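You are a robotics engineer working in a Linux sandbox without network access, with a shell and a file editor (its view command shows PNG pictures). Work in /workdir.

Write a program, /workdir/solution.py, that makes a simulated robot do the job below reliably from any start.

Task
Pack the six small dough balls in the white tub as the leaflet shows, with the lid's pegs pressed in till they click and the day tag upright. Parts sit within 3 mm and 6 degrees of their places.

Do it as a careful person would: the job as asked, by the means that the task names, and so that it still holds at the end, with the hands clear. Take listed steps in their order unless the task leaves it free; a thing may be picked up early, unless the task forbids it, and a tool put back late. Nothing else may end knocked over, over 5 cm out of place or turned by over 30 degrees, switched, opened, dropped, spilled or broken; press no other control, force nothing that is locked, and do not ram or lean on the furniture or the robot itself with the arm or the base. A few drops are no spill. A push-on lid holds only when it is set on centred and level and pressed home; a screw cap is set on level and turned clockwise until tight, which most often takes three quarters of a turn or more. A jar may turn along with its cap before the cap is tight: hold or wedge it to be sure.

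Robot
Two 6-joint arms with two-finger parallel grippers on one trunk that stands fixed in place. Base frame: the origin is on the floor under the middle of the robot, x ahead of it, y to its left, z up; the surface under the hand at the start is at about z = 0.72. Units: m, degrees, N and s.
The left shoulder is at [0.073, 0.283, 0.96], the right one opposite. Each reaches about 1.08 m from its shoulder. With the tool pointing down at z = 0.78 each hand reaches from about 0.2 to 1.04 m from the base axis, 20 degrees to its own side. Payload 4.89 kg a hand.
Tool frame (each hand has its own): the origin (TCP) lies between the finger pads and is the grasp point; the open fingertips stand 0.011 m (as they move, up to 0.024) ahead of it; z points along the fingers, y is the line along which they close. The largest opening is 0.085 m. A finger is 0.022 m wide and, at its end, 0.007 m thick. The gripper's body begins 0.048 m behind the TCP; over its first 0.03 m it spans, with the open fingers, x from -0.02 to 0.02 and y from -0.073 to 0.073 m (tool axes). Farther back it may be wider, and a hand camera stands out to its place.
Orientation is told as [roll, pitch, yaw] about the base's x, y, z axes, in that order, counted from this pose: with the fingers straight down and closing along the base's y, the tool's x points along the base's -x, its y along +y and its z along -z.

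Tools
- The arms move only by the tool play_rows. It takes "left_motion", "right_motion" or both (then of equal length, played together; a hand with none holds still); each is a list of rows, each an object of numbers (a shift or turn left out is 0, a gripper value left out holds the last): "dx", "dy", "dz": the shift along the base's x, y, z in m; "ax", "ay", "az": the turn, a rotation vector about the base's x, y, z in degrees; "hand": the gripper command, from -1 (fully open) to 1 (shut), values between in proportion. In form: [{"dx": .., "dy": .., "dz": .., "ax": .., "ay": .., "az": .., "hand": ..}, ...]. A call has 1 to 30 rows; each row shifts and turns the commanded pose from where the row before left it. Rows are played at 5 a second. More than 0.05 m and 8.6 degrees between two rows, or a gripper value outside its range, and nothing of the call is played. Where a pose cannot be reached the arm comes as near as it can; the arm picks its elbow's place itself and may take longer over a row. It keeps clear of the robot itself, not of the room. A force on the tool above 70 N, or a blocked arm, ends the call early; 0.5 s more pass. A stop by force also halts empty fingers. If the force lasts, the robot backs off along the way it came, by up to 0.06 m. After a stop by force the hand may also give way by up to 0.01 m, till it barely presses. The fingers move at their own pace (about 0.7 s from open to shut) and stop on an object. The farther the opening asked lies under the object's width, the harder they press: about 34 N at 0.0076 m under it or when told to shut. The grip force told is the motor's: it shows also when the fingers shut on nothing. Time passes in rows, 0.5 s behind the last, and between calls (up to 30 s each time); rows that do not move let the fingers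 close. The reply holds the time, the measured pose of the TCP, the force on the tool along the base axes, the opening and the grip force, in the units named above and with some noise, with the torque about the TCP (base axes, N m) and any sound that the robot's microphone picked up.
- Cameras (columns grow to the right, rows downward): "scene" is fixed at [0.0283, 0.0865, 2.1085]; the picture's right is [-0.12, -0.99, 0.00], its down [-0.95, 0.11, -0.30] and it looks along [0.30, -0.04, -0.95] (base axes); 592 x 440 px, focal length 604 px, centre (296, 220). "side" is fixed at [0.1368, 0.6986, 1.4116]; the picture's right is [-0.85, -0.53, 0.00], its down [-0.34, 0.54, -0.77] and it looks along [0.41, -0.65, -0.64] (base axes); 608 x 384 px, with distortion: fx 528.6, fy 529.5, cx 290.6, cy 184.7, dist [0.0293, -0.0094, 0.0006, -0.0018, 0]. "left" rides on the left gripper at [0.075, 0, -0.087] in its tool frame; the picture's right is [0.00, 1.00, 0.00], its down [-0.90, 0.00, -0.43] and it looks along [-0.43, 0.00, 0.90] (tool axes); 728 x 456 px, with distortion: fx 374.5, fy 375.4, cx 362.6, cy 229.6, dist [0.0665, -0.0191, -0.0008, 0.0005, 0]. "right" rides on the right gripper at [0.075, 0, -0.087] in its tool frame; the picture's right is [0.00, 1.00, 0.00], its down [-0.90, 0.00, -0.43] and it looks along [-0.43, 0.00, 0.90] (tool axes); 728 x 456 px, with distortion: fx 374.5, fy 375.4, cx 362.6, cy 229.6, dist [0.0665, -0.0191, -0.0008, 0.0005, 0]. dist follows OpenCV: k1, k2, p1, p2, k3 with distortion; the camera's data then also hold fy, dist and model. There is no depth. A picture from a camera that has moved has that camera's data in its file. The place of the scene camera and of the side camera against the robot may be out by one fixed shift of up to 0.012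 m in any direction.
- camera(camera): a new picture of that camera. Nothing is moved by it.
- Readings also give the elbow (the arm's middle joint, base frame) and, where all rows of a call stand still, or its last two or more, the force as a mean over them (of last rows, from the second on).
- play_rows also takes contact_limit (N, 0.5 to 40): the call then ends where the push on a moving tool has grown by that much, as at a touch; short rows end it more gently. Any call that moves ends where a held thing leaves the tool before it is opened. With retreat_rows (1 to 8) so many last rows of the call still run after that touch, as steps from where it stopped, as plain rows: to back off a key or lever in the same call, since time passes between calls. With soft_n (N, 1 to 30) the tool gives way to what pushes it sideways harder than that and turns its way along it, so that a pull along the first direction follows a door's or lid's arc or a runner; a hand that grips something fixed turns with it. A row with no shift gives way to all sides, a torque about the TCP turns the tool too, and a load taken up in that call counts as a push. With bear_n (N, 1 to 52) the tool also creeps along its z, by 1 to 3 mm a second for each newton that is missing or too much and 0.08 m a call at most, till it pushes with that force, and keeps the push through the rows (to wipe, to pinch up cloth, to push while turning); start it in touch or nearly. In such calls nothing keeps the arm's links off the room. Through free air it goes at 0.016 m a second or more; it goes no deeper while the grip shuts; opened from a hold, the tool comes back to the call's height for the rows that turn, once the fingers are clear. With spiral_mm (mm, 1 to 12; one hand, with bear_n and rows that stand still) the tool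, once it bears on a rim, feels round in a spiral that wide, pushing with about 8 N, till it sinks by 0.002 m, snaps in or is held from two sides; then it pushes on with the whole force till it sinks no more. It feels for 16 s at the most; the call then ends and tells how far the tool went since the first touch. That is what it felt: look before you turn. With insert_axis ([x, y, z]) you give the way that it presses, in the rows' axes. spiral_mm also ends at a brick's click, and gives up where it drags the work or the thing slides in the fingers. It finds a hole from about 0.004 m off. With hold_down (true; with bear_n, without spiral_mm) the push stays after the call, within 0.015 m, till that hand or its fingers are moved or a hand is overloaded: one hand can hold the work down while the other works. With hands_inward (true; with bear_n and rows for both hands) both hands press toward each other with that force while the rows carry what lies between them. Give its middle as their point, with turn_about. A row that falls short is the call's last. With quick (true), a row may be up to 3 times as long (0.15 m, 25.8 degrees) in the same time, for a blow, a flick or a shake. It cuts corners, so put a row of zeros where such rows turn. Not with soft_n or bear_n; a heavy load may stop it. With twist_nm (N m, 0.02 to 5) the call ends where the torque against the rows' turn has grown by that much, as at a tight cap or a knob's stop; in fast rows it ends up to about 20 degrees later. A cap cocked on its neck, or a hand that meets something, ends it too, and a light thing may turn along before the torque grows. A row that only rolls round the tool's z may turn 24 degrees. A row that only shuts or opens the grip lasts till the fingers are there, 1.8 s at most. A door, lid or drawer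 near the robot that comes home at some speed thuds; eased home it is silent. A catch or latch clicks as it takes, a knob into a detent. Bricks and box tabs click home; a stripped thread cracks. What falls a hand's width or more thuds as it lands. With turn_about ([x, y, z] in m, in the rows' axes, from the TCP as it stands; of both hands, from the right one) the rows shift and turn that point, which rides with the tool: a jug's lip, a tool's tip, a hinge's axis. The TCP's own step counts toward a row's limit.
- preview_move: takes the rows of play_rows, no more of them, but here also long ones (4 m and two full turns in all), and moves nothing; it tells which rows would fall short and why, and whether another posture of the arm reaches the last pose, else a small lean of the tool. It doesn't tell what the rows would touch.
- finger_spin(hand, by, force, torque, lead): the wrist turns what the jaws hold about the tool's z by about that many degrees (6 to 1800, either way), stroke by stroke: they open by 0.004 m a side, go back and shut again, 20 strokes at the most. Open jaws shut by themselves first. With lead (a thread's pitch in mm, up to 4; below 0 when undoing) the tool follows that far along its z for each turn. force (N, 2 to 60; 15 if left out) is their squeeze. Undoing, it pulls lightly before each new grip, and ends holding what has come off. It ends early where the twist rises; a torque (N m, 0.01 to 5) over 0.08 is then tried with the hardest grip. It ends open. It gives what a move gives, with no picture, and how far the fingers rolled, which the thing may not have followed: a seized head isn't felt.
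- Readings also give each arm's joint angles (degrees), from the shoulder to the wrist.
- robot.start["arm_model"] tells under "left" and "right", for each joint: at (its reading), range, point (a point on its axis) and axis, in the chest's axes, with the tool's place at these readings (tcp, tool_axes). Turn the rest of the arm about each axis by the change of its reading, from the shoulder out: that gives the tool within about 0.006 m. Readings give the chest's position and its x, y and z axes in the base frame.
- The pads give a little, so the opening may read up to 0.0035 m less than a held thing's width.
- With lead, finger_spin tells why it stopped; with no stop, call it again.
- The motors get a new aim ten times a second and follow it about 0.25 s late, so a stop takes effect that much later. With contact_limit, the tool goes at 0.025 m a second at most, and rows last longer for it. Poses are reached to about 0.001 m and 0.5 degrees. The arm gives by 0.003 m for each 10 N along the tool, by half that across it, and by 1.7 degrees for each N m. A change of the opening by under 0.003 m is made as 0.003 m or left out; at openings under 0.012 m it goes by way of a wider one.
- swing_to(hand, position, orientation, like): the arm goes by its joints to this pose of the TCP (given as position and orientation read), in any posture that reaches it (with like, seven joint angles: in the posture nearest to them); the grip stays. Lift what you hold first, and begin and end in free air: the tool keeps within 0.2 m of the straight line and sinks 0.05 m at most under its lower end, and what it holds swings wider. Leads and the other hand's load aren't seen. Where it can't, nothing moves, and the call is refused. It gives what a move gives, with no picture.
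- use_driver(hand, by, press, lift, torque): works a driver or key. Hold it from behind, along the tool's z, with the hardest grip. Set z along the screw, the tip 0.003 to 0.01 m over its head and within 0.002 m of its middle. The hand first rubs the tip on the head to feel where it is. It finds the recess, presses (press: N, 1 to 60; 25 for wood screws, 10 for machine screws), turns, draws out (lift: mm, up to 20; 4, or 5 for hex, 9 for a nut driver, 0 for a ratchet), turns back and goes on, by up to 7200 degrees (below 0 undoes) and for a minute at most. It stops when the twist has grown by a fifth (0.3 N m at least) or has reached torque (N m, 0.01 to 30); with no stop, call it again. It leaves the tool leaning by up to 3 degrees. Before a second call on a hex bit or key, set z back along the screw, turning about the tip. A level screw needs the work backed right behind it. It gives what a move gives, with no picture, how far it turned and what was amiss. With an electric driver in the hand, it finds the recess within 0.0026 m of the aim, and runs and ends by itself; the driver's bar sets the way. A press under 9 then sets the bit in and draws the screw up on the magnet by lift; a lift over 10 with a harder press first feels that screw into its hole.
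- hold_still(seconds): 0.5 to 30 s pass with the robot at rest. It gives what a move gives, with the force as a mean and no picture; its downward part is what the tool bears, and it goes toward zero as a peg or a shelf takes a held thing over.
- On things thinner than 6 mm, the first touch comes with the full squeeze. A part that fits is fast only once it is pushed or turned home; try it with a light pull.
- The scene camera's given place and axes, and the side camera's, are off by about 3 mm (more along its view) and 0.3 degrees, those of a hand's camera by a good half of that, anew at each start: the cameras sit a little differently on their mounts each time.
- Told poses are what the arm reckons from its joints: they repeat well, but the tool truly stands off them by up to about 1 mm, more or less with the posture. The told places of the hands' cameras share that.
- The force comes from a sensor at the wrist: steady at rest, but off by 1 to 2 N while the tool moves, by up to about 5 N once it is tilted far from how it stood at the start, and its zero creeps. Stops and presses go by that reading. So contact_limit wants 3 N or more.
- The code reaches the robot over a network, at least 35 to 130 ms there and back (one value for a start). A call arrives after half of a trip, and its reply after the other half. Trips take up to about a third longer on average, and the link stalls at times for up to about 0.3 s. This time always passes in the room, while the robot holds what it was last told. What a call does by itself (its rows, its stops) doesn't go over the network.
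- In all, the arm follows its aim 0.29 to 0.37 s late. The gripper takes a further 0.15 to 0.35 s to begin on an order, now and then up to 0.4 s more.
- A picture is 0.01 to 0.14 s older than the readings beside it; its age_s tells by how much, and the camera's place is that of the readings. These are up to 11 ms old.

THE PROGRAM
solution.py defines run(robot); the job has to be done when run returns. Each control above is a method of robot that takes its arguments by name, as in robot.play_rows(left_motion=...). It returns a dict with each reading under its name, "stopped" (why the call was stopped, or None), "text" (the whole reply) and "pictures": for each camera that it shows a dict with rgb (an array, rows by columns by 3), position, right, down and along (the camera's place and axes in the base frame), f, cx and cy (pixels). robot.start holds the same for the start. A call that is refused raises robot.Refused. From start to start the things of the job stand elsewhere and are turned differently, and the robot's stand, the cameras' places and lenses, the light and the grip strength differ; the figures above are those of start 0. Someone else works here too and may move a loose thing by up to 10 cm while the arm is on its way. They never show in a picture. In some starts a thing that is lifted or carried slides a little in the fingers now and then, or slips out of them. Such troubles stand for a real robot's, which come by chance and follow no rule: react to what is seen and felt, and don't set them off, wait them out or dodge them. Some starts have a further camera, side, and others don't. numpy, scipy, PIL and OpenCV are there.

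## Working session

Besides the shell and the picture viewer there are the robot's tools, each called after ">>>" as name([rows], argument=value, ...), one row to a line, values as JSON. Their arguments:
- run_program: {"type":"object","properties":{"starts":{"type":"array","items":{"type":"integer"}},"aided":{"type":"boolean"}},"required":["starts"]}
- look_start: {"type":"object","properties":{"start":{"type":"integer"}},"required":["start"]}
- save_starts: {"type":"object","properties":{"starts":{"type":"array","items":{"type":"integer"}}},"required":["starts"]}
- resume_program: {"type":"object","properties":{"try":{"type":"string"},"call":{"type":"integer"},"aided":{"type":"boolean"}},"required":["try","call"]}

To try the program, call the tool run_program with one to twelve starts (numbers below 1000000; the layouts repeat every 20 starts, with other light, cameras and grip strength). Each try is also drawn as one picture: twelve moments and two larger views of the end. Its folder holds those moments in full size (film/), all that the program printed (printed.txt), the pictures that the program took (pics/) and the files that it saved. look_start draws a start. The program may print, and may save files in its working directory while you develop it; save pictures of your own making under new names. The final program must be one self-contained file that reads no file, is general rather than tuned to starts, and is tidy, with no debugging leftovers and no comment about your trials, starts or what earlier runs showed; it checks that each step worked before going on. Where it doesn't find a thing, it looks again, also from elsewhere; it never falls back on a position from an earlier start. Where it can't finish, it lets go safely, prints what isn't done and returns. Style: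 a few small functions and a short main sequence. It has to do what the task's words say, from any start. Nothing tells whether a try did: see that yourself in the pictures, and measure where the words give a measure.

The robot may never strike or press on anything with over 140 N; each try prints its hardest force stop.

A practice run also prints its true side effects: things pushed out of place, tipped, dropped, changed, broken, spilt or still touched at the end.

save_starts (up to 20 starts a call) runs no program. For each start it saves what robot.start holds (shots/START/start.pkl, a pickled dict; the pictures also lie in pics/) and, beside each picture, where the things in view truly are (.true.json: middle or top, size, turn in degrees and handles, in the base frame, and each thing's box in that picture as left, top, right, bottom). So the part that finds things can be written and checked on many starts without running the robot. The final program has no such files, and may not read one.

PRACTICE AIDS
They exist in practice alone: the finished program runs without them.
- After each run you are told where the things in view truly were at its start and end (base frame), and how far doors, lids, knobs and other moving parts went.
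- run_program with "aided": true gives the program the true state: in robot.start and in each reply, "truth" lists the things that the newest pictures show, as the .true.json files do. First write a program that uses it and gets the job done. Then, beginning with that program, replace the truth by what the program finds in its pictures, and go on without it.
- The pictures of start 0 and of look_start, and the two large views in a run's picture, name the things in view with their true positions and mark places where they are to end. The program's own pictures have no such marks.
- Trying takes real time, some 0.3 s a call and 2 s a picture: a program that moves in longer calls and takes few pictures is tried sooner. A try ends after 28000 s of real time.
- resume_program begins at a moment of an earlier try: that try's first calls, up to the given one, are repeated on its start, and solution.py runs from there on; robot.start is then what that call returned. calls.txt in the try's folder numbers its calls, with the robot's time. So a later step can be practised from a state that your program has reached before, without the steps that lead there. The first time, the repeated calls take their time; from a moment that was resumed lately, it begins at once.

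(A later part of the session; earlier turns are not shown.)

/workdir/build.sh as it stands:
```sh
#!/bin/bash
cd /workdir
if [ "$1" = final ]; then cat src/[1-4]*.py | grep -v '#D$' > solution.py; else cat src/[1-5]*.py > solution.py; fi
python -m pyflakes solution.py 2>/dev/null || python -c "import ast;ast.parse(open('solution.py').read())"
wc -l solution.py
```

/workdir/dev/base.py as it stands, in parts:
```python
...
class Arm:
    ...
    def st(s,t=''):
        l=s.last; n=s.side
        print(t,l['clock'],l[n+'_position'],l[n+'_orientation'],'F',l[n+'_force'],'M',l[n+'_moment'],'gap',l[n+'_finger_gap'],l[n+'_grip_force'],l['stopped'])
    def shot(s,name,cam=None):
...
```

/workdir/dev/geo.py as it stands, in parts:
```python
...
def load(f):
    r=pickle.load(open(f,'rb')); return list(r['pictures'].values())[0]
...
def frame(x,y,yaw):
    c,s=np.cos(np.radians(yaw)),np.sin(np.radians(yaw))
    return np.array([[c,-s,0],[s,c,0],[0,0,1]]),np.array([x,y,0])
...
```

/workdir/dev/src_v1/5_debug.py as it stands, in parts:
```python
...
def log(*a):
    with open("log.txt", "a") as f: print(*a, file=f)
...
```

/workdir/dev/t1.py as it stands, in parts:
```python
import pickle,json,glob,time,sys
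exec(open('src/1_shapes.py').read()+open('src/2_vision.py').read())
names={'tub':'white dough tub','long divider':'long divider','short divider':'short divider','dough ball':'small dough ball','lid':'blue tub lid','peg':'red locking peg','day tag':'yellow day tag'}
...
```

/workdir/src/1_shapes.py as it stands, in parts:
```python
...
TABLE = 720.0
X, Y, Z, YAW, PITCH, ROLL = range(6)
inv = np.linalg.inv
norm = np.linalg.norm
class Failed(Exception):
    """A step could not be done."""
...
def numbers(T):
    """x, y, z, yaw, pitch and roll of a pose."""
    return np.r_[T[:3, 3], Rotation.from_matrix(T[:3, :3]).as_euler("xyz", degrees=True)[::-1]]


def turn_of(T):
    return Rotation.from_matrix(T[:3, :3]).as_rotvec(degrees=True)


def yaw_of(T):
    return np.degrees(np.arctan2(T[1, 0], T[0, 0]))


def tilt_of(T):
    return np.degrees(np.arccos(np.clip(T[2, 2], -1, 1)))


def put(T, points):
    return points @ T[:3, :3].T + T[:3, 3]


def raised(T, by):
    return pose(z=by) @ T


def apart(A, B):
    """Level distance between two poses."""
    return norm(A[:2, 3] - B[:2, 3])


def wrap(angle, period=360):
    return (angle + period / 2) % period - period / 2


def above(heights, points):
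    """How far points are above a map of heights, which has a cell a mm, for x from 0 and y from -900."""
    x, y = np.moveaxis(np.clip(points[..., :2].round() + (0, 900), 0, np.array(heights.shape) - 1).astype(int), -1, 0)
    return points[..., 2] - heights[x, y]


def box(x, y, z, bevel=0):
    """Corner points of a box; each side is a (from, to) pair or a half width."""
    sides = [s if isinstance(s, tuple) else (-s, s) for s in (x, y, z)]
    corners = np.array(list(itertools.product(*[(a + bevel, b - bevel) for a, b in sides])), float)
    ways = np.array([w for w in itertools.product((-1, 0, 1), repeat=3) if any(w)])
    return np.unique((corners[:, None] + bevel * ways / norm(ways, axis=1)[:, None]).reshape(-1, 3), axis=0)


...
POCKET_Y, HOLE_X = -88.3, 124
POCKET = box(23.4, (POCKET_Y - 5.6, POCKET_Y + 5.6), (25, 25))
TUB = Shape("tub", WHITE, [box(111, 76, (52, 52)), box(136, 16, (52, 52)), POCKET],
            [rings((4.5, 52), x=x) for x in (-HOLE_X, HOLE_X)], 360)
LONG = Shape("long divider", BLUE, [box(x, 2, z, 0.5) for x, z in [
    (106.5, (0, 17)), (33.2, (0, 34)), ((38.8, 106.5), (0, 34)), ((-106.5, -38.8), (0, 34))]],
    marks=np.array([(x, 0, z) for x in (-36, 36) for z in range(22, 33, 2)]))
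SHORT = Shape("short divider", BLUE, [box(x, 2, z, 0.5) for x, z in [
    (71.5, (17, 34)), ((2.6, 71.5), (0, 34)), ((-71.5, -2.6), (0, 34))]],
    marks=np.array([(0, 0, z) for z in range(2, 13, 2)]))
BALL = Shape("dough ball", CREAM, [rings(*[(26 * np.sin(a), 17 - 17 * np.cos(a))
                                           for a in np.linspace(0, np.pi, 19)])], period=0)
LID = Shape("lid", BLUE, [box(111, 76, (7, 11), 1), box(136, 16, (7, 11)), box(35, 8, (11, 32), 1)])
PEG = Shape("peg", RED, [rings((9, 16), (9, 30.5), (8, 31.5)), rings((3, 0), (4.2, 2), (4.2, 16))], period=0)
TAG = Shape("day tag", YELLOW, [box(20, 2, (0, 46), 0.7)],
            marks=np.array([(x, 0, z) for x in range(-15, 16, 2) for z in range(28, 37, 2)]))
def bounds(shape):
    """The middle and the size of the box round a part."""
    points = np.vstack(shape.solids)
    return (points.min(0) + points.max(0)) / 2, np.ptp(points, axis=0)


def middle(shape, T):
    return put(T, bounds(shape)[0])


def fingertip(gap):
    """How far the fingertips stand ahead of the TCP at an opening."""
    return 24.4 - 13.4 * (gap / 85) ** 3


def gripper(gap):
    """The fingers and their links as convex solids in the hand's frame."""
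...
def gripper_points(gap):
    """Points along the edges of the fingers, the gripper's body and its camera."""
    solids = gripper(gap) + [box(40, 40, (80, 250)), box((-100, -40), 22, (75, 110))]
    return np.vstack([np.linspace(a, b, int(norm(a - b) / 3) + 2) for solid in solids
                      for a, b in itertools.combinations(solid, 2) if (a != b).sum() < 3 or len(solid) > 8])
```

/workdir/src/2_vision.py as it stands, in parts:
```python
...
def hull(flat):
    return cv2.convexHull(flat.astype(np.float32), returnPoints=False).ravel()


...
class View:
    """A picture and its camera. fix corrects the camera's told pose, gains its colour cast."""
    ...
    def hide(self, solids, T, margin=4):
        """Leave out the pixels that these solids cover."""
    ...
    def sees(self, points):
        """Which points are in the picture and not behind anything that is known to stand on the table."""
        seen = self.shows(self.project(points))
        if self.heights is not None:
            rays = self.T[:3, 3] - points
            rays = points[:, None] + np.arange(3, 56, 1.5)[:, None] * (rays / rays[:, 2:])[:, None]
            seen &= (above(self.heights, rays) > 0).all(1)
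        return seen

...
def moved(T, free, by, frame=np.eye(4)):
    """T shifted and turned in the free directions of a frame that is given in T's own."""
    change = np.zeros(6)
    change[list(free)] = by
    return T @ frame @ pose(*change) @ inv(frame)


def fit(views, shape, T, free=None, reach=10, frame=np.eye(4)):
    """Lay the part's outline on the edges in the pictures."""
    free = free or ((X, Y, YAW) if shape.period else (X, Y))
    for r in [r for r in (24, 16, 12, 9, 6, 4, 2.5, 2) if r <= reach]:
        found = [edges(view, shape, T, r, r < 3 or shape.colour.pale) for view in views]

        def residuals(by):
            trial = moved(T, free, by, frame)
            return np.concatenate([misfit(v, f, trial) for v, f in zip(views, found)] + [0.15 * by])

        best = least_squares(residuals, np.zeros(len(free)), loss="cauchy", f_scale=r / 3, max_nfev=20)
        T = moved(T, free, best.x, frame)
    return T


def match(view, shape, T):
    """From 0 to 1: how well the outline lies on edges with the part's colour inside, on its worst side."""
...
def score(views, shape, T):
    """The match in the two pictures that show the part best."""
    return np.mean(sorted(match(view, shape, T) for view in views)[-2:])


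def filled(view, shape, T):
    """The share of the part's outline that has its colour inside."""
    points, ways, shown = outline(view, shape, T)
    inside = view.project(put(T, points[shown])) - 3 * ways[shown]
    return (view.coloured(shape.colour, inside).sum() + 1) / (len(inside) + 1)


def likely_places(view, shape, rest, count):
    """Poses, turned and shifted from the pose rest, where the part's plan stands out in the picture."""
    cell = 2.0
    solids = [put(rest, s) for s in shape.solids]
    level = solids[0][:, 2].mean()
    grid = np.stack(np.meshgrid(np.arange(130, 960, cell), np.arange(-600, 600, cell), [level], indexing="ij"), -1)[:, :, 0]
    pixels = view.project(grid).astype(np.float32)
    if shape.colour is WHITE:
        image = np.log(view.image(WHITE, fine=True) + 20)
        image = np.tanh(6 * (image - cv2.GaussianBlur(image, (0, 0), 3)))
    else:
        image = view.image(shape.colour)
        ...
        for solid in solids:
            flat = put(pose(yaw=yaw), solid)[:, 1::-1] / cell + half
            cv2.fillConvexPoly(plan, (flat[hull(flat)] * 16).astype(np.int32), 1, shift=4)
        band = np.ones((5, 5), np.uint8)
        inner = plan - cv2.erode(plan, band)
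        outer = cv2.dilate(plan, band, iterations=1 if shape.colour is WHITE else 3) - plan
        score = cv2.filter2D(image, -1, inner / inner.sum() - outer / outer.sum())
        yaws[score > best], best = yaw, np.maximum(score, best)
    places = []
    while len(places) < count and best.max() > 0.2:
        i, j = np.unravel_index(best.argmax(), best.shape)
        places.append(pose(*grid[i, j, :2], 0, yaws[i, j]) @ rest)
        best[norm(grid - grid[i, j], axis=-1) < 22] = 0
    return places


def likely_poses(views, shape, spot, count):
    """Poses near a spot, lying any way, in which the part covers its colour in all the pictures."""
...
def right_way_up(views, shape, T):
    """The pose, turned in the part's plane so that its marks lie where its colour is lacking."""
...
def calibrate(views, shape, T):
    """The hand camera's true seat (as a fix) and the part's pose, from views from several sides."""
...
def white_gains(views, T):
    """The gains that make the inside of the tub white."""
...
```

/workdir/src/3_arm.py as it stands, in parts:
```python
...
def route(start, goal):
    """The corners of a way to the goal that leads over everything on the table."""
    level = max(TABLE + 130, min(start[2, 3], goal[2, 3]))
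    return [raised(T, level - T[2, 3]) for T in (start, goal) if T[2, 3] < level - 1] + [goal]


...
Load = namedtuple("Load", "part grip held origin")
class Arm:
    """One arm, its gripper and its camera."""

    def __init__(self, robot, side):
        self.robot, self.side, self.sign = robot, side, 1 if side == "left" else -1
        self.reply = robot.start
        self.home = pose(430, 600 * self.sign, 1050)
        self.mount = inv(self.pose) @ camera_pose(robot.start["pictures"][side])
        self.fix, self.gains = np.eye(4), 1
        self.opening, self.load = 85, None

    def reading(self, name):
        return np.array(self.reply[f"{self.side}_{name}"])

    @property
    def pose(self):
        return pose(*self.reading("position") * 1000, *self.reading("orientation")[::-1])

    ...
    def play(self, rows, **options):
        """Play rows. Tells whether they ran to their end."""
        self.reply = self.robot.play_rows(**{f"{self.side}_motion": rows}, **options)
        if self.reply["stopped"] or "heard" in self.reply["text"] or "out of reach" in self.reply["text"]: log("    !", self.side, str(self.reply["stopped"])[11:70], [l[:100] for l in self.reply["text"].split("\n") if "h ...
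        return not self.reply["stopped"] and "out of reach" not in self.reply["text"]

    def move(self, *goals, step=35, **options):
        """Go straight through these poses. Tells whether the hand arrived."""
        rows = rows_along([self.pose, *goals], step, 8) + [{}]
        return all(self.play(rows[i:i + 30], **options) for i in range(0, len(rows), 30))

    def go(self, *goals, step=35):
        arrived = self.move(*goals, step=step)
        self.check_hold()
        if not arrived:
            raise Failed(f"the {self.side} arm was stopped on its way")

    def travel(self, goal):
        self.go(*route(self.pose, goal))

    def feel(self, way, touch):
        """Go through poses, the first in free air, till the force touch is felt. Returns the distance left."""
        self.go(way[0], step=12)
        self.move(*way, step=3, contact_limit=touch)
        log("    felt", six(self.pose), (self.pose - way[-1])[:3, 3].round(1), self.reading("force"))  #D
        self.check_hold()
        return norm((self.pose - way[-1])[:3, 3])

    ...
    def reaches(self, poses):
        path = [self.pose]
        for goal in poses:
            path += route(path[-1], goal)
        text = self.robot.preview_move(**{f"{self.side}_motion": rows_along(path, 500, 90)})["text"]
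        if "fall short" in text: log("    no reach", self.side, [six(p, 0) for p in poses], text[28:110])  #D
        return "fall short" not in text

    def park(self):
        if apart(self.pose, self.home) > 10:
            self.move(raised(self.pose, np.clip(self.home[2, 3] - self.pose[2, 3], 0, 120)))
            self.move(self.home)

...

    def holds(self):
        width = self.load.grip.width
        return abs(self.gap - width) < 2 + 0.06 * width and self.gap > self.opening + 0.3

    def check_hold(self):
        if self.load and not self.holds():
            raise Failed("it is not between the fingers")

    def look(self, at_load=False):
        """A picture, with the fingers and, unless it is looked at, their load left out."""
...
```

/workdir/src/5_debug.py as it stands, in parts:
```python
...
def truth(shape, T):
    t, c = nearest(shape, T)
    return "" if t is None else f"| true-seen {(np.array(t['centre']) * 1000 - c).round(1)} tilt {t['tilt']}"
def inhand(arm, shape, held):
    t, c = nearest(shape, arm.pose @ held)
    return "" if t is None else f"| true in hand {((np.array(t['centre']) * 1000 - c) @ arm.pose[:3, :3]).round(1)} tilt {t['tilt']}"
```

```bash
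cd /workdir && python - <<'E'
s=open('src/3_arm.py').read()
s=s.replace('''    """One arm, its gripper and its camera."""

    def __init__(self, robot, side):
        self.robot, self.side, self.sign = robot, side, 1 if side == "left" else -1
        self.reply = robot.start
''','''    """One arm, its gripper and its camera. reply, the robot's latest, is shared with the other arm."""

    def __init__(self, robot, side, reply):
        self.robot, self.side, self.sign, self.reply = robot, side, 1 if side == "left" else -1, reply
''')
s=s.replace('''self.reply = self.robot.play_rows(**{f"{self.side}_motion": rows}, **options)''','''self.reply.update(self.robot.play_rows(**{f"{self.side}_motion": rows}, **options))''')
s=s.replace('''    def holds(self):
        width = self.load.grip.width
        return abs(self.gap - width) < 2 + 0.06 * width and self.gap > self.opening + 0.3

    def check_hold(self):
        if self.load and not self.holds():
            raise Failed("it is not between the fingers")
''','''    def holds(self):
        return self.gap > 2 and self.reading("grip_force") > 0.8

    def check_hold(self):
        if self.load and not (self.holds() and abs(self.gap - self.load.grip.width) < 3 + 0.05 * self.gap):
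            raise Failed("it is not between the fingers")
''')
open('src/3_arm.py','w').write(s)
s=open('src/2_vision.py').read()
s=s.replace("np.arange(3, 56, 1.5)","np.arange(1.5, 56, 1.5)")
s=s.replace('''    cell = 2.0
''','''    cell, places = 2.0, []
''').replace('''    places = []
    while''','''    while''')
open('src/2_vision.py','w').write(s)
E
cat > src/4_job.py <<'E'
# ---------------------------------------------------------------- how the parts are held

# hand: the hand's pose in the part's frame. width: the part's, between the pads.
# wide, tight, loose: the openings to come with, to hold and to let go.
# deeper: how much farther the fingers go if nothing stops them. risk: how much less sure it is.
Grip = namedtuple("Grip", "hand width wide tight loose deeper risk")


def grip_at(tips, width, risk=0, deeper=0):
    """A firm grip, given by the pose of the fingertips in the part's frame."""
    return Grip(tips @ pose(z=fingertip(width)), width, width + 12, 0, width + 8, deeper, risk + 3 * deeper)


def by_faces(xs, z, leans):
    return [grip_at(pose(x, 0, z, 0, lean), 4, abs(x + 1) / 3) for x in xs for lean in leans]


def by_edges(xs):
    """Grips across a divider that lies flat or aslant."""
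    return [grip_at(pose(x, 0, 17, 0, 0, slant - 90) @ pose(0, 0, -17 * sin - depth, spin),
                    34 * np.sqrt(1 - sin ** 2) + 4 * sin, abs(x) / 4 + 1.5 * abs(slant), 6 - depth)
            for x in xs for slant in (-36, -24, -12, 0, 12, 24, 36) for sin in [abs(np.sin(np.radians(slant)))]
            for depth in (6, 0) for spin in (0, 180)]


def by_sides(z, width):
    """Grips across a peg or tag that has fallen over."""
    return [grip_at(pose(0, 0, z, 90, lean) @ pose(0, 0, -depth, spin), width, deeper=6 - depth)
            for lean in (60, 90, 110, 135) for depth in (6, 0) for spin in (0, 180)]


def one_end_first(length):
    """A divider's way past the rim: one end dips in and is laid against the wall, then the other follows."""
    slant = -np.degrees(14 / length)
    return [pose(2, 0, 61, 0, slant), pose(2, 0, 48, 0, slant), pose(-1.8, 0, 48, 0, slant),
            pose(-1.8, 0, 39), pose(-1, 0, 34), pose(-1, 0, -2)]


# rest: its height as it is laid out. sunk: how much of it its holder or seat hides. holder: what it stands in.
# way: the poses, counted from its place, by which it goes in. touch: the force that tells that it is blocked.
# grips: those that can put it in its place. pickups: those after which the other hand has to take it over.
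Part = namedtuple("Part", "shape rest sunk holder way touch grips pickups")
RACK = [box(85, 22, (0, 0)), box((46, 64), 9, (12, 12)), box((-64, -46), 9, (12, 12))]
LONG_DIVIDER = Part(LONG, 6, -1, RACK, one_end_first(213), 8,
                    by_faces((0, -15, 15, -55, 55, -82, 82), 14, (0, -20, 20)),
                    by_edges((-90, -65, -45, -20, 20, 45, 65, 90)) + by_faces((-60, -20, 20, 60), 18, (135, 225)))
SHORT_DIVIDER = Part(SHORT, 6, -1, RACK, one_end_first(143), 8,
                     by_faces((-20, 20, -35, 35, -49, 49), 14, (0, -20, 20)),
                     by_edges((-58, -44, -28, 0, 28, 44, 58)) + by_faces((-50, -28, 28, 50), 18, (135, 225)))
DOUGH_BALL = Part(BALL, 4, -1, [], [pose(z=50), pose()], 4, [Grip(pose(0, 0, 33.5, 45), 46, 66, 45, 54, 0, 0)], [])
TUB_LID = Part(LID, 0, -1, [], [pose(z=14), pose(z=-2)], 10, [grip_at(pose(z=14), 16)], [])
LOCKING_PEG = Part(PEG, 5, 15, [box(20, 20, (1, 1)), box(10, 10, (13, 13))], [pose(z=22), pose(z=4)], 8,
                   [grip_at(pose(z=18.7), 18), grip_at(pose(-6, 0, 23.5, 0, 30), 18)], by_sides(2, 8.5))
DAY_TAG = Part(TAG, 5, 17, [box(26, 20, (1, 1)), box(24, 6, (13, 13))], [pose(z=22), pose(z=-2)], 8,
               [grip_at(pose(0, -4, 27, 90), 40), grip_at(pose(0, -9.5, 35.5, 90, 30), 40)], by_sides(11, 40))

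# The leaflet's steps: each part and its place in the tub's frame.
STEPS = [(LONG_DIVIDER, pose(z=4)),
         *[(SHORT_DIVIDER, pose(x, 0, 4, 90)) for x in (36, -36)],
         *[(DOUGH_BALL, pose(x, y, 4)) for x in (72, 0, -72) for y in (37, -37)],
         (TUB_LID, pose(z=45)),
         *[(LOCKING_PEG, pose(x, 0, 40)) for x in (-HOLE_X, HOLE_X)],
         (DAY_TAG, pose(0, POCKET_Y, 9))]

# What the fingers have to keep clear of: floor, pocket, walls, lugs, ribs and the leaflet's slope behind the tub.
ROUND_THE_TUB = [box(111, 76, (4, 4)), POCKET,
                 *[solid * (x, y, 1) for x in (1, -1) for y in (1, -1) for solid in (
                     box(111, (72, 76), (52, 52)), box((107, 111), 76, (52, 52)), box((111, 136), 16, (52, 52)),
                     box((30, 42), (64, 72), (34, 34)), box((99, 107), 6, (34, 34)))],
                 *[box(230, (100 + 0.7 * z, 300), (z, z)) for z in range(10, 250, 10)]]


def twins(shape, step=90):
    """The turns of a part about its own upright that change nothing."""
    return [pose(yaw=yaw) for yaw in range(0, 360, shape.period or step)]


def as_seen(part, T=np.eye(4)):
    """The part's shape, less what a socket hides of it when it is upright."""
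    return part.shape._replace(sunk=part.sunk) if tilt_of(T) < 8 else part.shape


def difference(shape, A, B):
    """How far any point of a part lies from itself in two poses."""
    points = np.vstack(shape.solids)
    return norm(put(A, points) - put(B, points), axis=1).max()


# ---------------------------------------------------------------- keeping track of the table

class Job:
    """The two arms and what they know of the table."""

    def __init__(self, robot):
        self.robot, reply = robot, dict(robot.start)
        self.arms = [Arm(robot, "right", reply), Arm(robot, "left", reply)]
        self.arm = self.arms[0]
        self.tub = pose(550, 0, TABLE)
        self.cover = TUB, pose()
        self.todo, self.seated, self.loose, self.fixtures = list(STEPS), [], [], []

    @property
    def other(self):
        return self.arms[self.arm is self.arms[0]]

    def parts(self):
        """The parts whose poses are known."""
        return [(part, self.tub @ place) for part, place in self.seated] + self.loose

    def arms_for(self, T):
        aside = T[1, 3] - self.tub[1, 3]
        return sorted(self.arms, key=lambda arm: -arm.sign * aside - 300 * (arm is self.arm) + 999 * bool(arm.load))

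    def use(self, arm):
        self.arm = arm
        self.other.park()

    def views(self, options, arms=None):
        """Pictures from the first set of poses that an arm reaches."""
        for arm in arms or self.arms_for(options[0][0]) if options else ():
            self.use(arm)
            for poses in filter(arm.reaches, options):
                arm.travel(poses[0])
                if not arm.load:
                    arm.grip(85)
                views = [arm.look()]
                for T in poses[1:]:
                    arm.go(T)
                    views.append(arm.look())
                return views
        return []

    def heights(self):
        """The map of the heights of what stands on the table."""
        solids = self.fixtures + [put(self.tub, solid) for solid in ROUND_THE_TUB]
        solids += [put(T, solid) for part, T in self.parts() for solid in part.shape.solids]
        grid = np.full((1300, 1800), TABLE, np.float32)
        for solid in sorted(solids, key=lambda s: s[:, 2].max()):
            flat = solid[:, 1::-1] + (900, 0)
            cv2.fillConvexPoly(grid, flat[hull(flat)].round().astype(np.int32), solid[:, 2].max())
        return grid

    def prepare(self, views, shape):
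        """Tell the views what can stand before this part, and leave out the known ones of its colour."""
        heights = self.heights()
        for view in views:
            view.heights = heights
            for part, T in self.parts():
                if part.shape.colour is shape.colour:
                    view.hide(part.shape.solids, T, margin=2)


def viewpoint(point, height, yaw, angle, aside=0, lean=0):
    """The hand pose whose camera, height above the point, sees it at this angle from the vertical."""
    camera = pose(*point, yaw) @ pose(-height * np.tan(np.radians(angle)), aside, height, 0, -lean)
    return camera @ pose(75, 0, -87.5)


def settle(views, shape, T, reach):
    """Fit a part that may lie any way."""
    free = range(6) if shape.period else (X, Y, Z) if shape.name == BALL.name else (X, Y, Z, PITCH, ROLL)
    T = fit(views, shape, right_way_up(views, shape, T), free, reach, pose(*bounds(shape)[0]))
    return right_way_up(views, shape, T)


def ranked(views, shape, poses):
    found = sorted(((score(views, shape, T), T) for T in poses), key=lambda c: -c[0])
    if found and found[0][0] > 0.25: log("  ranked", shape.name, *[f"{m:.2f}{six(T, 0)}" for i, (m, T) in enumerate(found[:12]) if m > 0.25 and all(apart(T, P) > 3 for _, P in found[:i])][:7])  #D
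    return found


def upright_ones(views, shape, rest, count):
    """Scores and poses of what looks like the part standing at this height, the best first."""
    seeds = [T for view in views[-2:] if count for T in likely_places(view, shape, pose(z=TABLE + rest), count)]
    return ranked(views, shape, [fit(views, shape, T, reach=16 if len(views) > 1 else 4) for T in seeds])


def fallen_ones(views, shape, spot, guesses):
    """Scores and poses of what looks like the part lying any way near a spot, the best first."""
    seeds = [T if shape is not BALL else pose(*middle(BALL, T) - bounds(BALL)[0])
             for T in likely_poses(views, shape, spot, 10)]
    log("  fallen:")  #D
    return ranked(views, shape, [settle(views, shape, T, 9) for T in seeds + guesses])


def look_over(job, spot):
    """Three pictures of the table round a spot."""
    return job.views([[viewpoint((*spot, TABLE), 340, yaw, angle - back, aside)
                       for angle, aside in ((28, 0), (12, -70), (12, 70))]
                      for yaw, back in ((0, 0), (0, 14), (90, 0), (-90, 0))])


def places_to_look(job, shape, rest):
    """The spots that the scene camera suggests, and then all over the table."""
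    for arm in job.arms:
        arm.park()
    scene = View(job.robot.camera(camera="scene")["pictures"]["scene"])
    if shape is not job.cover[0]:
        job.prepare([scene], shape)
    yield from [T[:2, 3] for _, T in upright_ones([scene], shape, rest, 8) if apart(T, job.tub) < 520][:2]
    yield from sorted(itertools.product((300, 480, 660), (-300, 0, 300)), key=lambda p: norm(p - job.tub[:2, 3]))


def track_tub(job, views, search=False):
    """Bring the tub's pose up to date from pictures. Tells whether they show it."""
    shape, place = job.cover
    T = fit(views, shape, job.tub @ place, reach=9)
    value, T = max([(score(views, shape, T), T), *upright_ones(views, shape, place[2, 3], 3 * search)],
                   key=lambda c: c[0])
    log("  tub", numbers(inv(job.tub @ place) @ T)[[0, 1, 3]].round(2), round(value, 2)); rec("tub", views, shape, job.tub @ place)  #D
    if value > 0.5:
        job.tub = min((T @ twin @ inv(place) for twin in twins(shape)),
                      key=lambda P: abs(wrap(yaw_of(P) - yaw_of(job.tub))))
    return value > 0.5


def find_tub(job, *first):
    for spot in itertools.chain(first, places_to_look(job, job.cover[0], job.cover[1][2, 3])):
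        if (views := look_over(job, spot)) and track_tub(job, views, search=True):
            return
    raise Failed("the tub is not to be seen")


def check_tub(job, yaw):
    """Have the working arm measure the tub from above, and look for it if it has been moved."""
    arm = job.arm
    for _ in range(3):
        views = job.views([[viewpoint(put(job.tub, np.array([0, 0, 52])), 240, way, 23)] for way in (yaw, 0)], [arm])
        if views and track_tub(job, views):
            return
        find_tub(job, job.tub[:2, 3])
        job.use(arm)


def calibrate_cameras(job):
    """Learn from the tub how each hand's camera sits, and its colour cast."""
    for arm in (job.other, job.arm):
        check_tub(job, 0)
        over = [pose(*job.tub[:2, 3], TABLE + height, yaw) @ pose(x, y) for height, yaw, x, y in
                [(190, 0, 0, 0), (150, -90, 0, 0), (130, 0, 20, 50), (130, 0, 20, -50), (150, 90, 0, 0)]]
        if views := job.views([over], [arm]):
            arm.fix, job.tub = calibrate(views, TUB, job.tub)
            arm.gains = white_gains(views, job.tub)
        log("calibrated", arm.side, six(arm.fix, 2), six(job.tub, 2), arm.gains)  #D


def survey(job, wanted, spot):
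    """Note the parts that stand round a spot, and a wanted one that has fallen there."""
    views = look_over(job, spot)
    if not views:
        return
    log(" SURVEY", wanted.shape.name, np.round(spot))  #D
    if norm(job.tub[:2, 3] - spot) < 150:
        track_tub(job, views, search=True)
    job.loose = [(part, T) for part, T in job.loose if norm(T[:2, 3] - spot) > 170]
    for part in (TUB_LID, LONG_DIVIDER, SHORT_DIVIDER, DOUGH_BALL, LOCKING_PEG, DAY_TAG):
        job.prepare(views, part.shape)
        missing = sum(p is part for p, _ in job.todo) - sum(p is part for p, _ in job.loose)
        rec("upright", views, as_seen(part), part.rest, missing, spot) if missing > 0 else None  #D
        for value, T in upright_ones(views, as_seen(part), part.rest, missing + 2) if missing > 0 else ():
            if value > 0.5 and norm(T[:2, 3] - spot) < 230 and all(apart(T, P) > 25 for p, P in job.loose if p is part):
                job.loose.append((part, T))
                if apart(T, job.tub) > 110:
                    job.fixtures += [put(T, solid) for solid in part.holder]
    job.loose.sort(key=lambda known: norm(known[1][:2, 3] - spot))
    job.prepare(views, wanted.shape)
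    places = [job.tub @ place for part, place in job.todo if part is wanted]
    if len(places) > sum(part is wanted for part, _ in job.loose):
        rec("fallen", views, wanted.shape, spot, places)  #D
        job.loose[:0] = [(wanted, T) for value, T in fallen_ones(views, wanted.shape, spot, places)[:1] if value > 0.35]


def inspect(job, part, T):
    """The part's pose from two close pictures, if it is about at T."""
    shape, point, size = as_seen(part, T), middle(part.shape, T), bounds(part.shape)[1]
    height = max(130 + 0.62 * size[0], TABLE + 200 - point[2])
    across, heights = wrap(yaw_of(T) + 90, 180), job.heights()
    angles = (32, 16) if size[1] < 5 else (22, 4)
    options = [[viewpoint(point, height, yaw, angle, aside) for angle, aside in zip(angles, (15, -15))]
               for yaw in (across, *sorted(wrap(across + np.array([45, -45, 90, -90, 180])), key=abs))]
    views = job.views([poses for poses in options if all(clearance(heights, P, 85) > 5 for P in poses)])
    if not views:
        return None
    if apart(T, job.tub) < 150 and part is not TUB_LID:
        track_tub(job, views)
    job.prepare(views, shape)
    rec("inspect", views, shape, T)  #D
    free = settle(views, shape, fit(views, shape, T, (X, Y, Z), 16), 6)
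    level = fit(views, shape, pose(*free[:2, 3], T[2, 3], yaw_of(free)), reach=6)
    T = level if tilt_of(T) < 1 and difference(shape, level, free) < 2.8 else free
    log("  inspect", shape.name, six(T), "level" if T is level else "FREE", round(difference(shape, level, free), 1), [round(match(view, shape, T), 2) for view in views], truth(shape, T))  #D
    return T if score(views, shape, T) > 0.35 else None


def find(job, part):
    """The pose of a part of this kind that isn't yet known to be in its place."""
    spots = places_to_look(job, as_seen(part), part.rest)
    while True:
        if known := [number for number, (p, _) in enumerate(job.loose) if p is part]:
            guess = job.loose.pop(known[0])[1]
            if (T := inspect(job, part, guess)) is not None:
                return T
        elif (spot := next(spots, None)) is not None:
            survey(job, part, spot)
        else:
            raise Failed(f"no {part.shape.name} is to be seen")


# ---------------------------------------------------------------- planning a grip

def clearance(heights, hand, opening, width=None):
    """How far the gripper stays above what is on the table, at an opening and as it closes to a width."""
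    sinking = fingertip(width or opening) - fingertip(opening)
    return above(heights, put(hand @ pose(z=-sinking), gripper_points(round(opening)))).min()


def handovers(job, part, held, giver):
    """Ways to pass a part to the other hand, the easiest first: strain, the part's pose, the giver's, the grip."""
    taker, ways = job.arms[giver is job.arms[0]], []
    centre, size = bounds(part.shape)
    for grip, twin in itertools.product([grip for grip in part.grips if tilt_of(grip.hand) < 1], twins(part.shape)):
        a, b = inv(held @ twin), grip.hand
        tips, cameras = (norm((a - b) @ point) for point in ((0, 0, -24, 1), (-75, 0, 87, 1)))
        if tips > min(44, 0.33 * size.max()) and cameras > 90 and -0.75 < a[:3, 2] @ b[:3, 2] < 0.55:
            up, side = (way / norm(way) for way in (a[:3, 2] + b[:3, 2], (a[:3, 2] - b[:3, 2]) * giver.sign))
            between = pose()
            between[:3, :3] = np.cross(side, up), side, up
            for yaw in (0, -30, 30):
                T = pose(max(job.tub[0, 3] - 60, 470), 0, TABLE + 150, yaw) @ between @ pose(*-centre)
                ways.append((giver.strain(T @ a) + taker.strain(T @ b) + grip.risk + abs(yaw) / 2, T, T @ a, grip))
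    return sorted(ways, key=lambda way: way[0])


def seat_for(job, part, place, grip, heights):
    """The strain at the part's place, and that place, turned so that it suits the working arm and this grip."""
    def strain(seat):
        hand = job.tub @ seat @ grip.hand
        return job.arm.strain(hand) + 500 * (part is not DOUGH_BALL and clearance(heights, hand, grip.loose) < 0)

    return min(((strain(place @ twin), place @ twin) for twin in twins(part.shape)), key=lambda s: s[0])


def plan(job, part, T, place):
    """Choose an arm and a grip. Returns the grip and the part's pose as the grip counts it."""
    heights = job.heights()
    roomy = cv2.dilate(heights, np.ones((9, 9), np.uint8))
    if not part.shape.period:
        T = pose(*T[:3, 3], yaw_of(job.tub)) if tilt_of(T) < 10 else T @ pose(yaw=np.degrees(np.arctan2(-T[2, 0], T[2, 1])))
    for arm in job.arms_for(T):
        job.use(arm)
        options = []
        for grip, twin in itertools.product(part.grips + part.pickups, twins(part.shape, 15)):
            hand = T @ twin @ grip.hand
            if tilt_of(hand) > 50 or clearance(heights, hand, grip.wide, grip.width) < -0.8:
                continue
            if any(grip is g for g in part.grips):
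                strain, seat = seat_for(job, part, place, grip, heights)
                then = job.tub @ seat @ grip.hand
            else:
                strain, _, then, _ = [*handovers(job, part, inv(grip.hand), arm), (500, None, hand, None)][0]
            strain += arm.strain(hand) + grip.risk + 30 * (clearance(roomy, hand, grip.wide, grip.width) < -0.8)
            options.append((strain, grip, T @ twin, [hand @ pose(z=50), hand, then]))
        log("  options", arm.side, len(options), *[f"{o[0]:.0f}{six(o[1].hand, 0)}" for o in sorted(options, key=lambda o: o[0])[:2]])  #D
        for strain, grip, P, poses in sorted(options, key=lambda option: option[0])[:20]:
            if strain < 500 and arm.reaches(poses):
                return grip, P
    raise Failed(f"no hand can get at the {part.shape.name}")


# ---------------------------------------------------------------- handling

def clear_of_all(job, hand):
    """The working hand's pose, raised or lowered so that its load passes over the tub."""
    shape, place = job.cover
    lowest = put(hand @ job.arm.load.held, np.vstack(job.arm.load.part.shape.solids))[:, 2].min()
    return raised(hand, put(job.tub @ place, np.vstack(shape.solids))[:, 2].max() + 20 - lowest)


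def pick(job, part, T, grip):
    """Take the part up, after a last look from just above it."""
    arm, shape = job.arm, as_seen(part, T)
    arm.travel(T @ grip.hand @ pose(z=50))
    arm.grip(85)
    view = arm.look()
    job.prepare([view], shape)
    rec("last", [view], shape, T, grip.hand)  #D
    seen = fit([view], shape, T, (Y, YAW) if bounds(shape)[1][0] > 100 else (X, Y), 9, grip.hand)
    log("  last look", six(inv(T @ grip.hand) @ seen @ grip.hand), round(match(view, shape, seen), 2), round(filled(view, shape, seen), 2), truth(shape, seen))  #D
    if filled(view, shape, seen) < 0.5:
        raise Failed("it is not where it was")
    hand = seen @ grip.hand
    arm.grip(grip.wide)
    if arm.feel([hand @ pose(z=22), hand @ pose(z=-0.7 - grip.deeper)], 5) > grip.deeper + 3.5:
        job.fixtures += [put(arm.pose, solid[solid[:, 2] < 0]) for solid in gripper(grip.wide)[::3]]
        raise Failed("something is in the fingers' way")
    arm.grip(grip.tight)
    log("  gripped", round(arm.gap, 1), arm.reading("grip_force"), arm.reading("force"))  #D
    offset = numbers(inv(hand) @ arm.pose)
    arm.load = Load(part, grip, inv(grip.hand @ pose(offset[X], 0, offset[Z])), seen)
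    arm.check_hold()
    arm.go(raised(arm.pose, 20), step=8)
    arm.go(clear_of_all(job, arm.pose), step=20)


def check_slide(job, side_view, doubt):
    """Measure the load's pose in the working hand afresh, and take it if it is off by more than the doubt."""
    arm, (part, _, held, _) = job.arm, job.arm.load
    views = [arm.look(at_load=True), side_view]
    hand = views[0].hand
    job.prepare(views, part.shape)
    side = put(inv(hand), side_view.T[:3, 3])[1]
    side_view.hide([solid for solid in gripper(arm.gap) if solid[:, 1].mean() * side > 0], hand, margin=3)
    free = (X, Z) if part is DOUGH_BALL else (X, Z, PITCH)
    rec("slide", views, part.shape, hand, held, job.cover[0], job.tub @ job.cover[1])  #D
    seen = fit(views, part.shape, hand @ held, free, 16, inv(held) @ pose(z=-15))
    log("  in hand", round(difference(part.shape, seen, hand @ held), 1), (inv(hand) @ np.r_[middle(part.shape, seen) - middle(part.shape, hand @ held), 0])[:3].round(1), numbers(inv(hand) @ seen @ inv(held))[4].round(1), [round(match(v, part.shape, seen), 2) for v in views], inhand(arm, part.shape, held))  #D
    if difference(part.shape, seen, hand @ held) > doubt:
        arm.load = arm.load._replace(held=inv(hand) @ seen)


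def look_from_the_side(job):
    """The other hand's picture of the working hand's load."""
    arm, point = job.other, middle(job.arm.load.part.shape, job.arm.pose @ job.arm.load.held)
    poses = ([viewpoint(point, 195, azimuth * arm.sign, 55, lean=lean)]
             for azimuth, lean in ((-45, 30), (-60, 30), (-75, 30), (-90, 30), (-110, 25)))
    for T, in filter(arm.reaches, poses):
        arm.travel(T)
        view = arm.look()
        arm.go(arm.home)
        return view


def hand_over(job):
    """Pass the load to the other hand, which takes it so that it can put it in its place."""
    giver, taker = job.arm, job.other
    part, _, held, origin = giver.load
    for _, T, hand, grip in handovers(job, part, held, giver)[:8]:
        if giver.reaches([hand]):
            giver.travel(hand)
            if taker.reaches([T @ grip.hand @ pose(z=70), T @ grip.hand]):
                break
    else:
        raise Failed("the hands can't meet")
    taker.travel(T @ grip.hand @ pose(z=70))
    taker.grip(85)
    check_slide(job, taker.look(), 0)
    T = giver.pose @ giver.load.held @ inv(hand @ held) @ T
    taker.grip(grip.wide + 4)
    if taker.feel([T @ grip.hand @ pose(z=25), T @ grip.hand], 5) > 3.5:
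        raise Failed("the other hand can't get at it")
    taker.grip(grip.tight)
    if not taker.holds():
        raise Failed("the other hand has missed it")
    taker.load = Load(part, grip, inv(grip.hand), pose(*middle(part.shape, origin)[:2], TABLE, yaw_of(T)))
    giver.grip(giver.load.grip.loose + 4)
    giver.load = None
    giver.go(giver.pose @ pose(z=60), step=12)
    job.use(taker)


def press(arm):
    """Push a peg on till it clicks, and take the force off again."""
    for _ in range(14):
        arm.move(raised(arm.pose, -2))
        log("    press", round(arm.pose[2, 3], 1), arm.reading("force"))  #D
        if "heard: snap" in arm.reply["text"] or arm.reading("force")[2] > 45:
            break
    arm.move(raised(arm.pose, 0.27 * arm.reading("force")[2]))


def put_in(job, place):
    """Carry the load to its place, lower it in and let go."""
    arm, (part, grip, _, _) = job.arm, job.arm.load
    _, seat = seat_for(job, part, place, grip, job.heights())
    for doubt in (2.5, 0, 0, 0):
        if part is not TUB_LID:
            check_tub(job, yaw_of(job.tub @ seat @ grip.hand))
        arm.go(clear_of_all(job, job.tub @ seat @ inv(arm.load.held)))
        if side_view := look_from_the_side(job):
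            check_slide(job, side_view, doubt)
        way = [job.tub @ seat @ T @ inv(arm.load.held) for T in part.way]
        arm.go(clear_of_all(job, way[0]))
        if arm.feel(way, part.touch) < 4.5:
            if part is LOCKING_PEG:
                press(arm)
            arm.load = None
            arm.grip(grip.loose)
            arm.go(raised(arm.pose, 45), step=10)
            return
        arm.go(clear_of_all(job, arm.pose), step=10)
    raise Failed("it doesn't go in")


def let_go(job):
    """Set down what a hand still holds where it was taken from, and draw the hands back."""
    for arm in sorted(job.arms, key=lambda arm: bool(arm.load)):
        if arm.load and arm.holds():
            job.use(arm)
            down = arm.load.origin @ inv(arm.load.held)
            arm.move(*route(arm.pose, raised(down, 30)))
            arm.move(down, step=3, contact_limit=4)
        arm.load = None
        if apart(arm.pose, arm.home) > 10:
            arm.grip(min(max(arm.opening, arm.gap + 8), 85))
            arm.move(arm.pose @ pose(z=50), step=15)


def sits(part, T, place):
    """Whether a part's pose is that of its place."""
    off = norm(middle(part.shape, T) - middle(part.shape, place))
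    turn = min(norm(turn_of(inv(place @ twin) @ T)) for twin in twins(part.shape)) if part.shape.period else tilt_of(T)
    log("  SITS?", (put(inv(place), middle(part.shape, T)) - bounds(part.shape)[0]).round(1), round(turn, 1)) if off < 20 else None  #D
    return off < 2.8 and turn < 6


def bring(job, part, T, place):
    """Move a part from its pose T to its place. Returns the pose in which it is then seen, if it is."""
    grip, T = plan(job, part, T, place)
    try:
        if part is TUB_LID:
            check_tub(job, 0)
        pick(job, part, T, grip)
        if not any(grip is g for g in part.grips):
            hand_over(job)
        put_in(job, place)
        return inspect(job, part, job.tub @ place)
    except Failed as trouble:
        print(f"{part.shape.name}: {trouble}; looking again")
        log("FAILED", trouble, six(job.arm.pose, 0), job.arm.reply["clock"])  #D
        let_go(job)


def do_step(job):
    """Bring the next part to its place, and see that it sits there."""
    part = job.todo[0][0]
    T = find(job, part)
    for _ in range(7):
        free = [number for number, (p, _) in enumerate(job.todo) if p is part]
        number = min(free, key=lambda n: min(apart(job.tub @ job.todo[n][1], T), 25))
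        place = job.todo[number][1]
        if sits(part, T, job.tub @ place):
            job.seated.append(job.todo.pop(number))
            if part is TUB_LID:
                job.cover = LID, inv(job.tub) @ T
            return
        T = bring(job, part, T, place)
        if T is None:
            survey(job, part, job.arm.pose[:2, 3])
            T = find(job, part)
    raise Failed(f"the {part.shape.name} doesn't get to its place")


def run(robot):
    job = Job(robot)
    try:
        find_tub(job)
        calibrate_cameras(job)
        while job.todo:
            log("STEP", job.todo[0][0].shape.name, job.arm.reply["clock"])  #D
            do_step(job)
        print("The tub is packed.")
    except (Failed, robot.Refused) as trouble:
        print(f"Stopped: {trouble}. Not in place:", ", ".join(part.shape.name for part, _ in job.todo))
        let_go(job)
    for arm in job.arms:
        arm.park()
E
./build.sh
```

```text
1178 solution.py
```

```bash
cd /workdir && python - <<'E'
s=open('src/4_job.py').read()
a=s.index('def calibrate_cameras('); b=s.index('def survey(')
s=s[:a]+'''def calibrate_camera(job, arm):
    """Learn from the tub how a hand's camera sits, and its colour cast."""
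    for _ in range(3):
        over = [pose(*job.tub[:2, 3], TABLE + height, yaw) @ pose(x, y) for height, yaw, x, y in
                [(190, 0, 0, 0), (150, -90, 0, 0), (130, 0, 20, 50), (130, 0, 20, -50), (150, 90, 0, 0)]]
        if not (views := job.views([over, over[:4], over[:1] + over[2:4]], [arm])):
            return
        fix, T = calibrate(views, TUB, job.tub)
        log("calibrated", arm.side, six(fix, 2), six(T, 2), white_gains(views, T), [round(match(view, TUB, T), 2) for view in views])  #D
        if min(match(view, TUB, T) for view in views) > 0.2:
            arm.fix, arm.gains, job.tub = fix, arm.gains * white_gains(views, T), T
            return
        find_tub(job, job.tub[:2, 3])


'''+s[b:]
s=s.replace('''        calibrate_cameras(job)
''','''        for arm in (job.other, job.arm):
            calibrate_camera(job, arm)
''')
open('src/4_job.py','w').write(s)
E
./build.sh
```

```text
1182 solution.py
```

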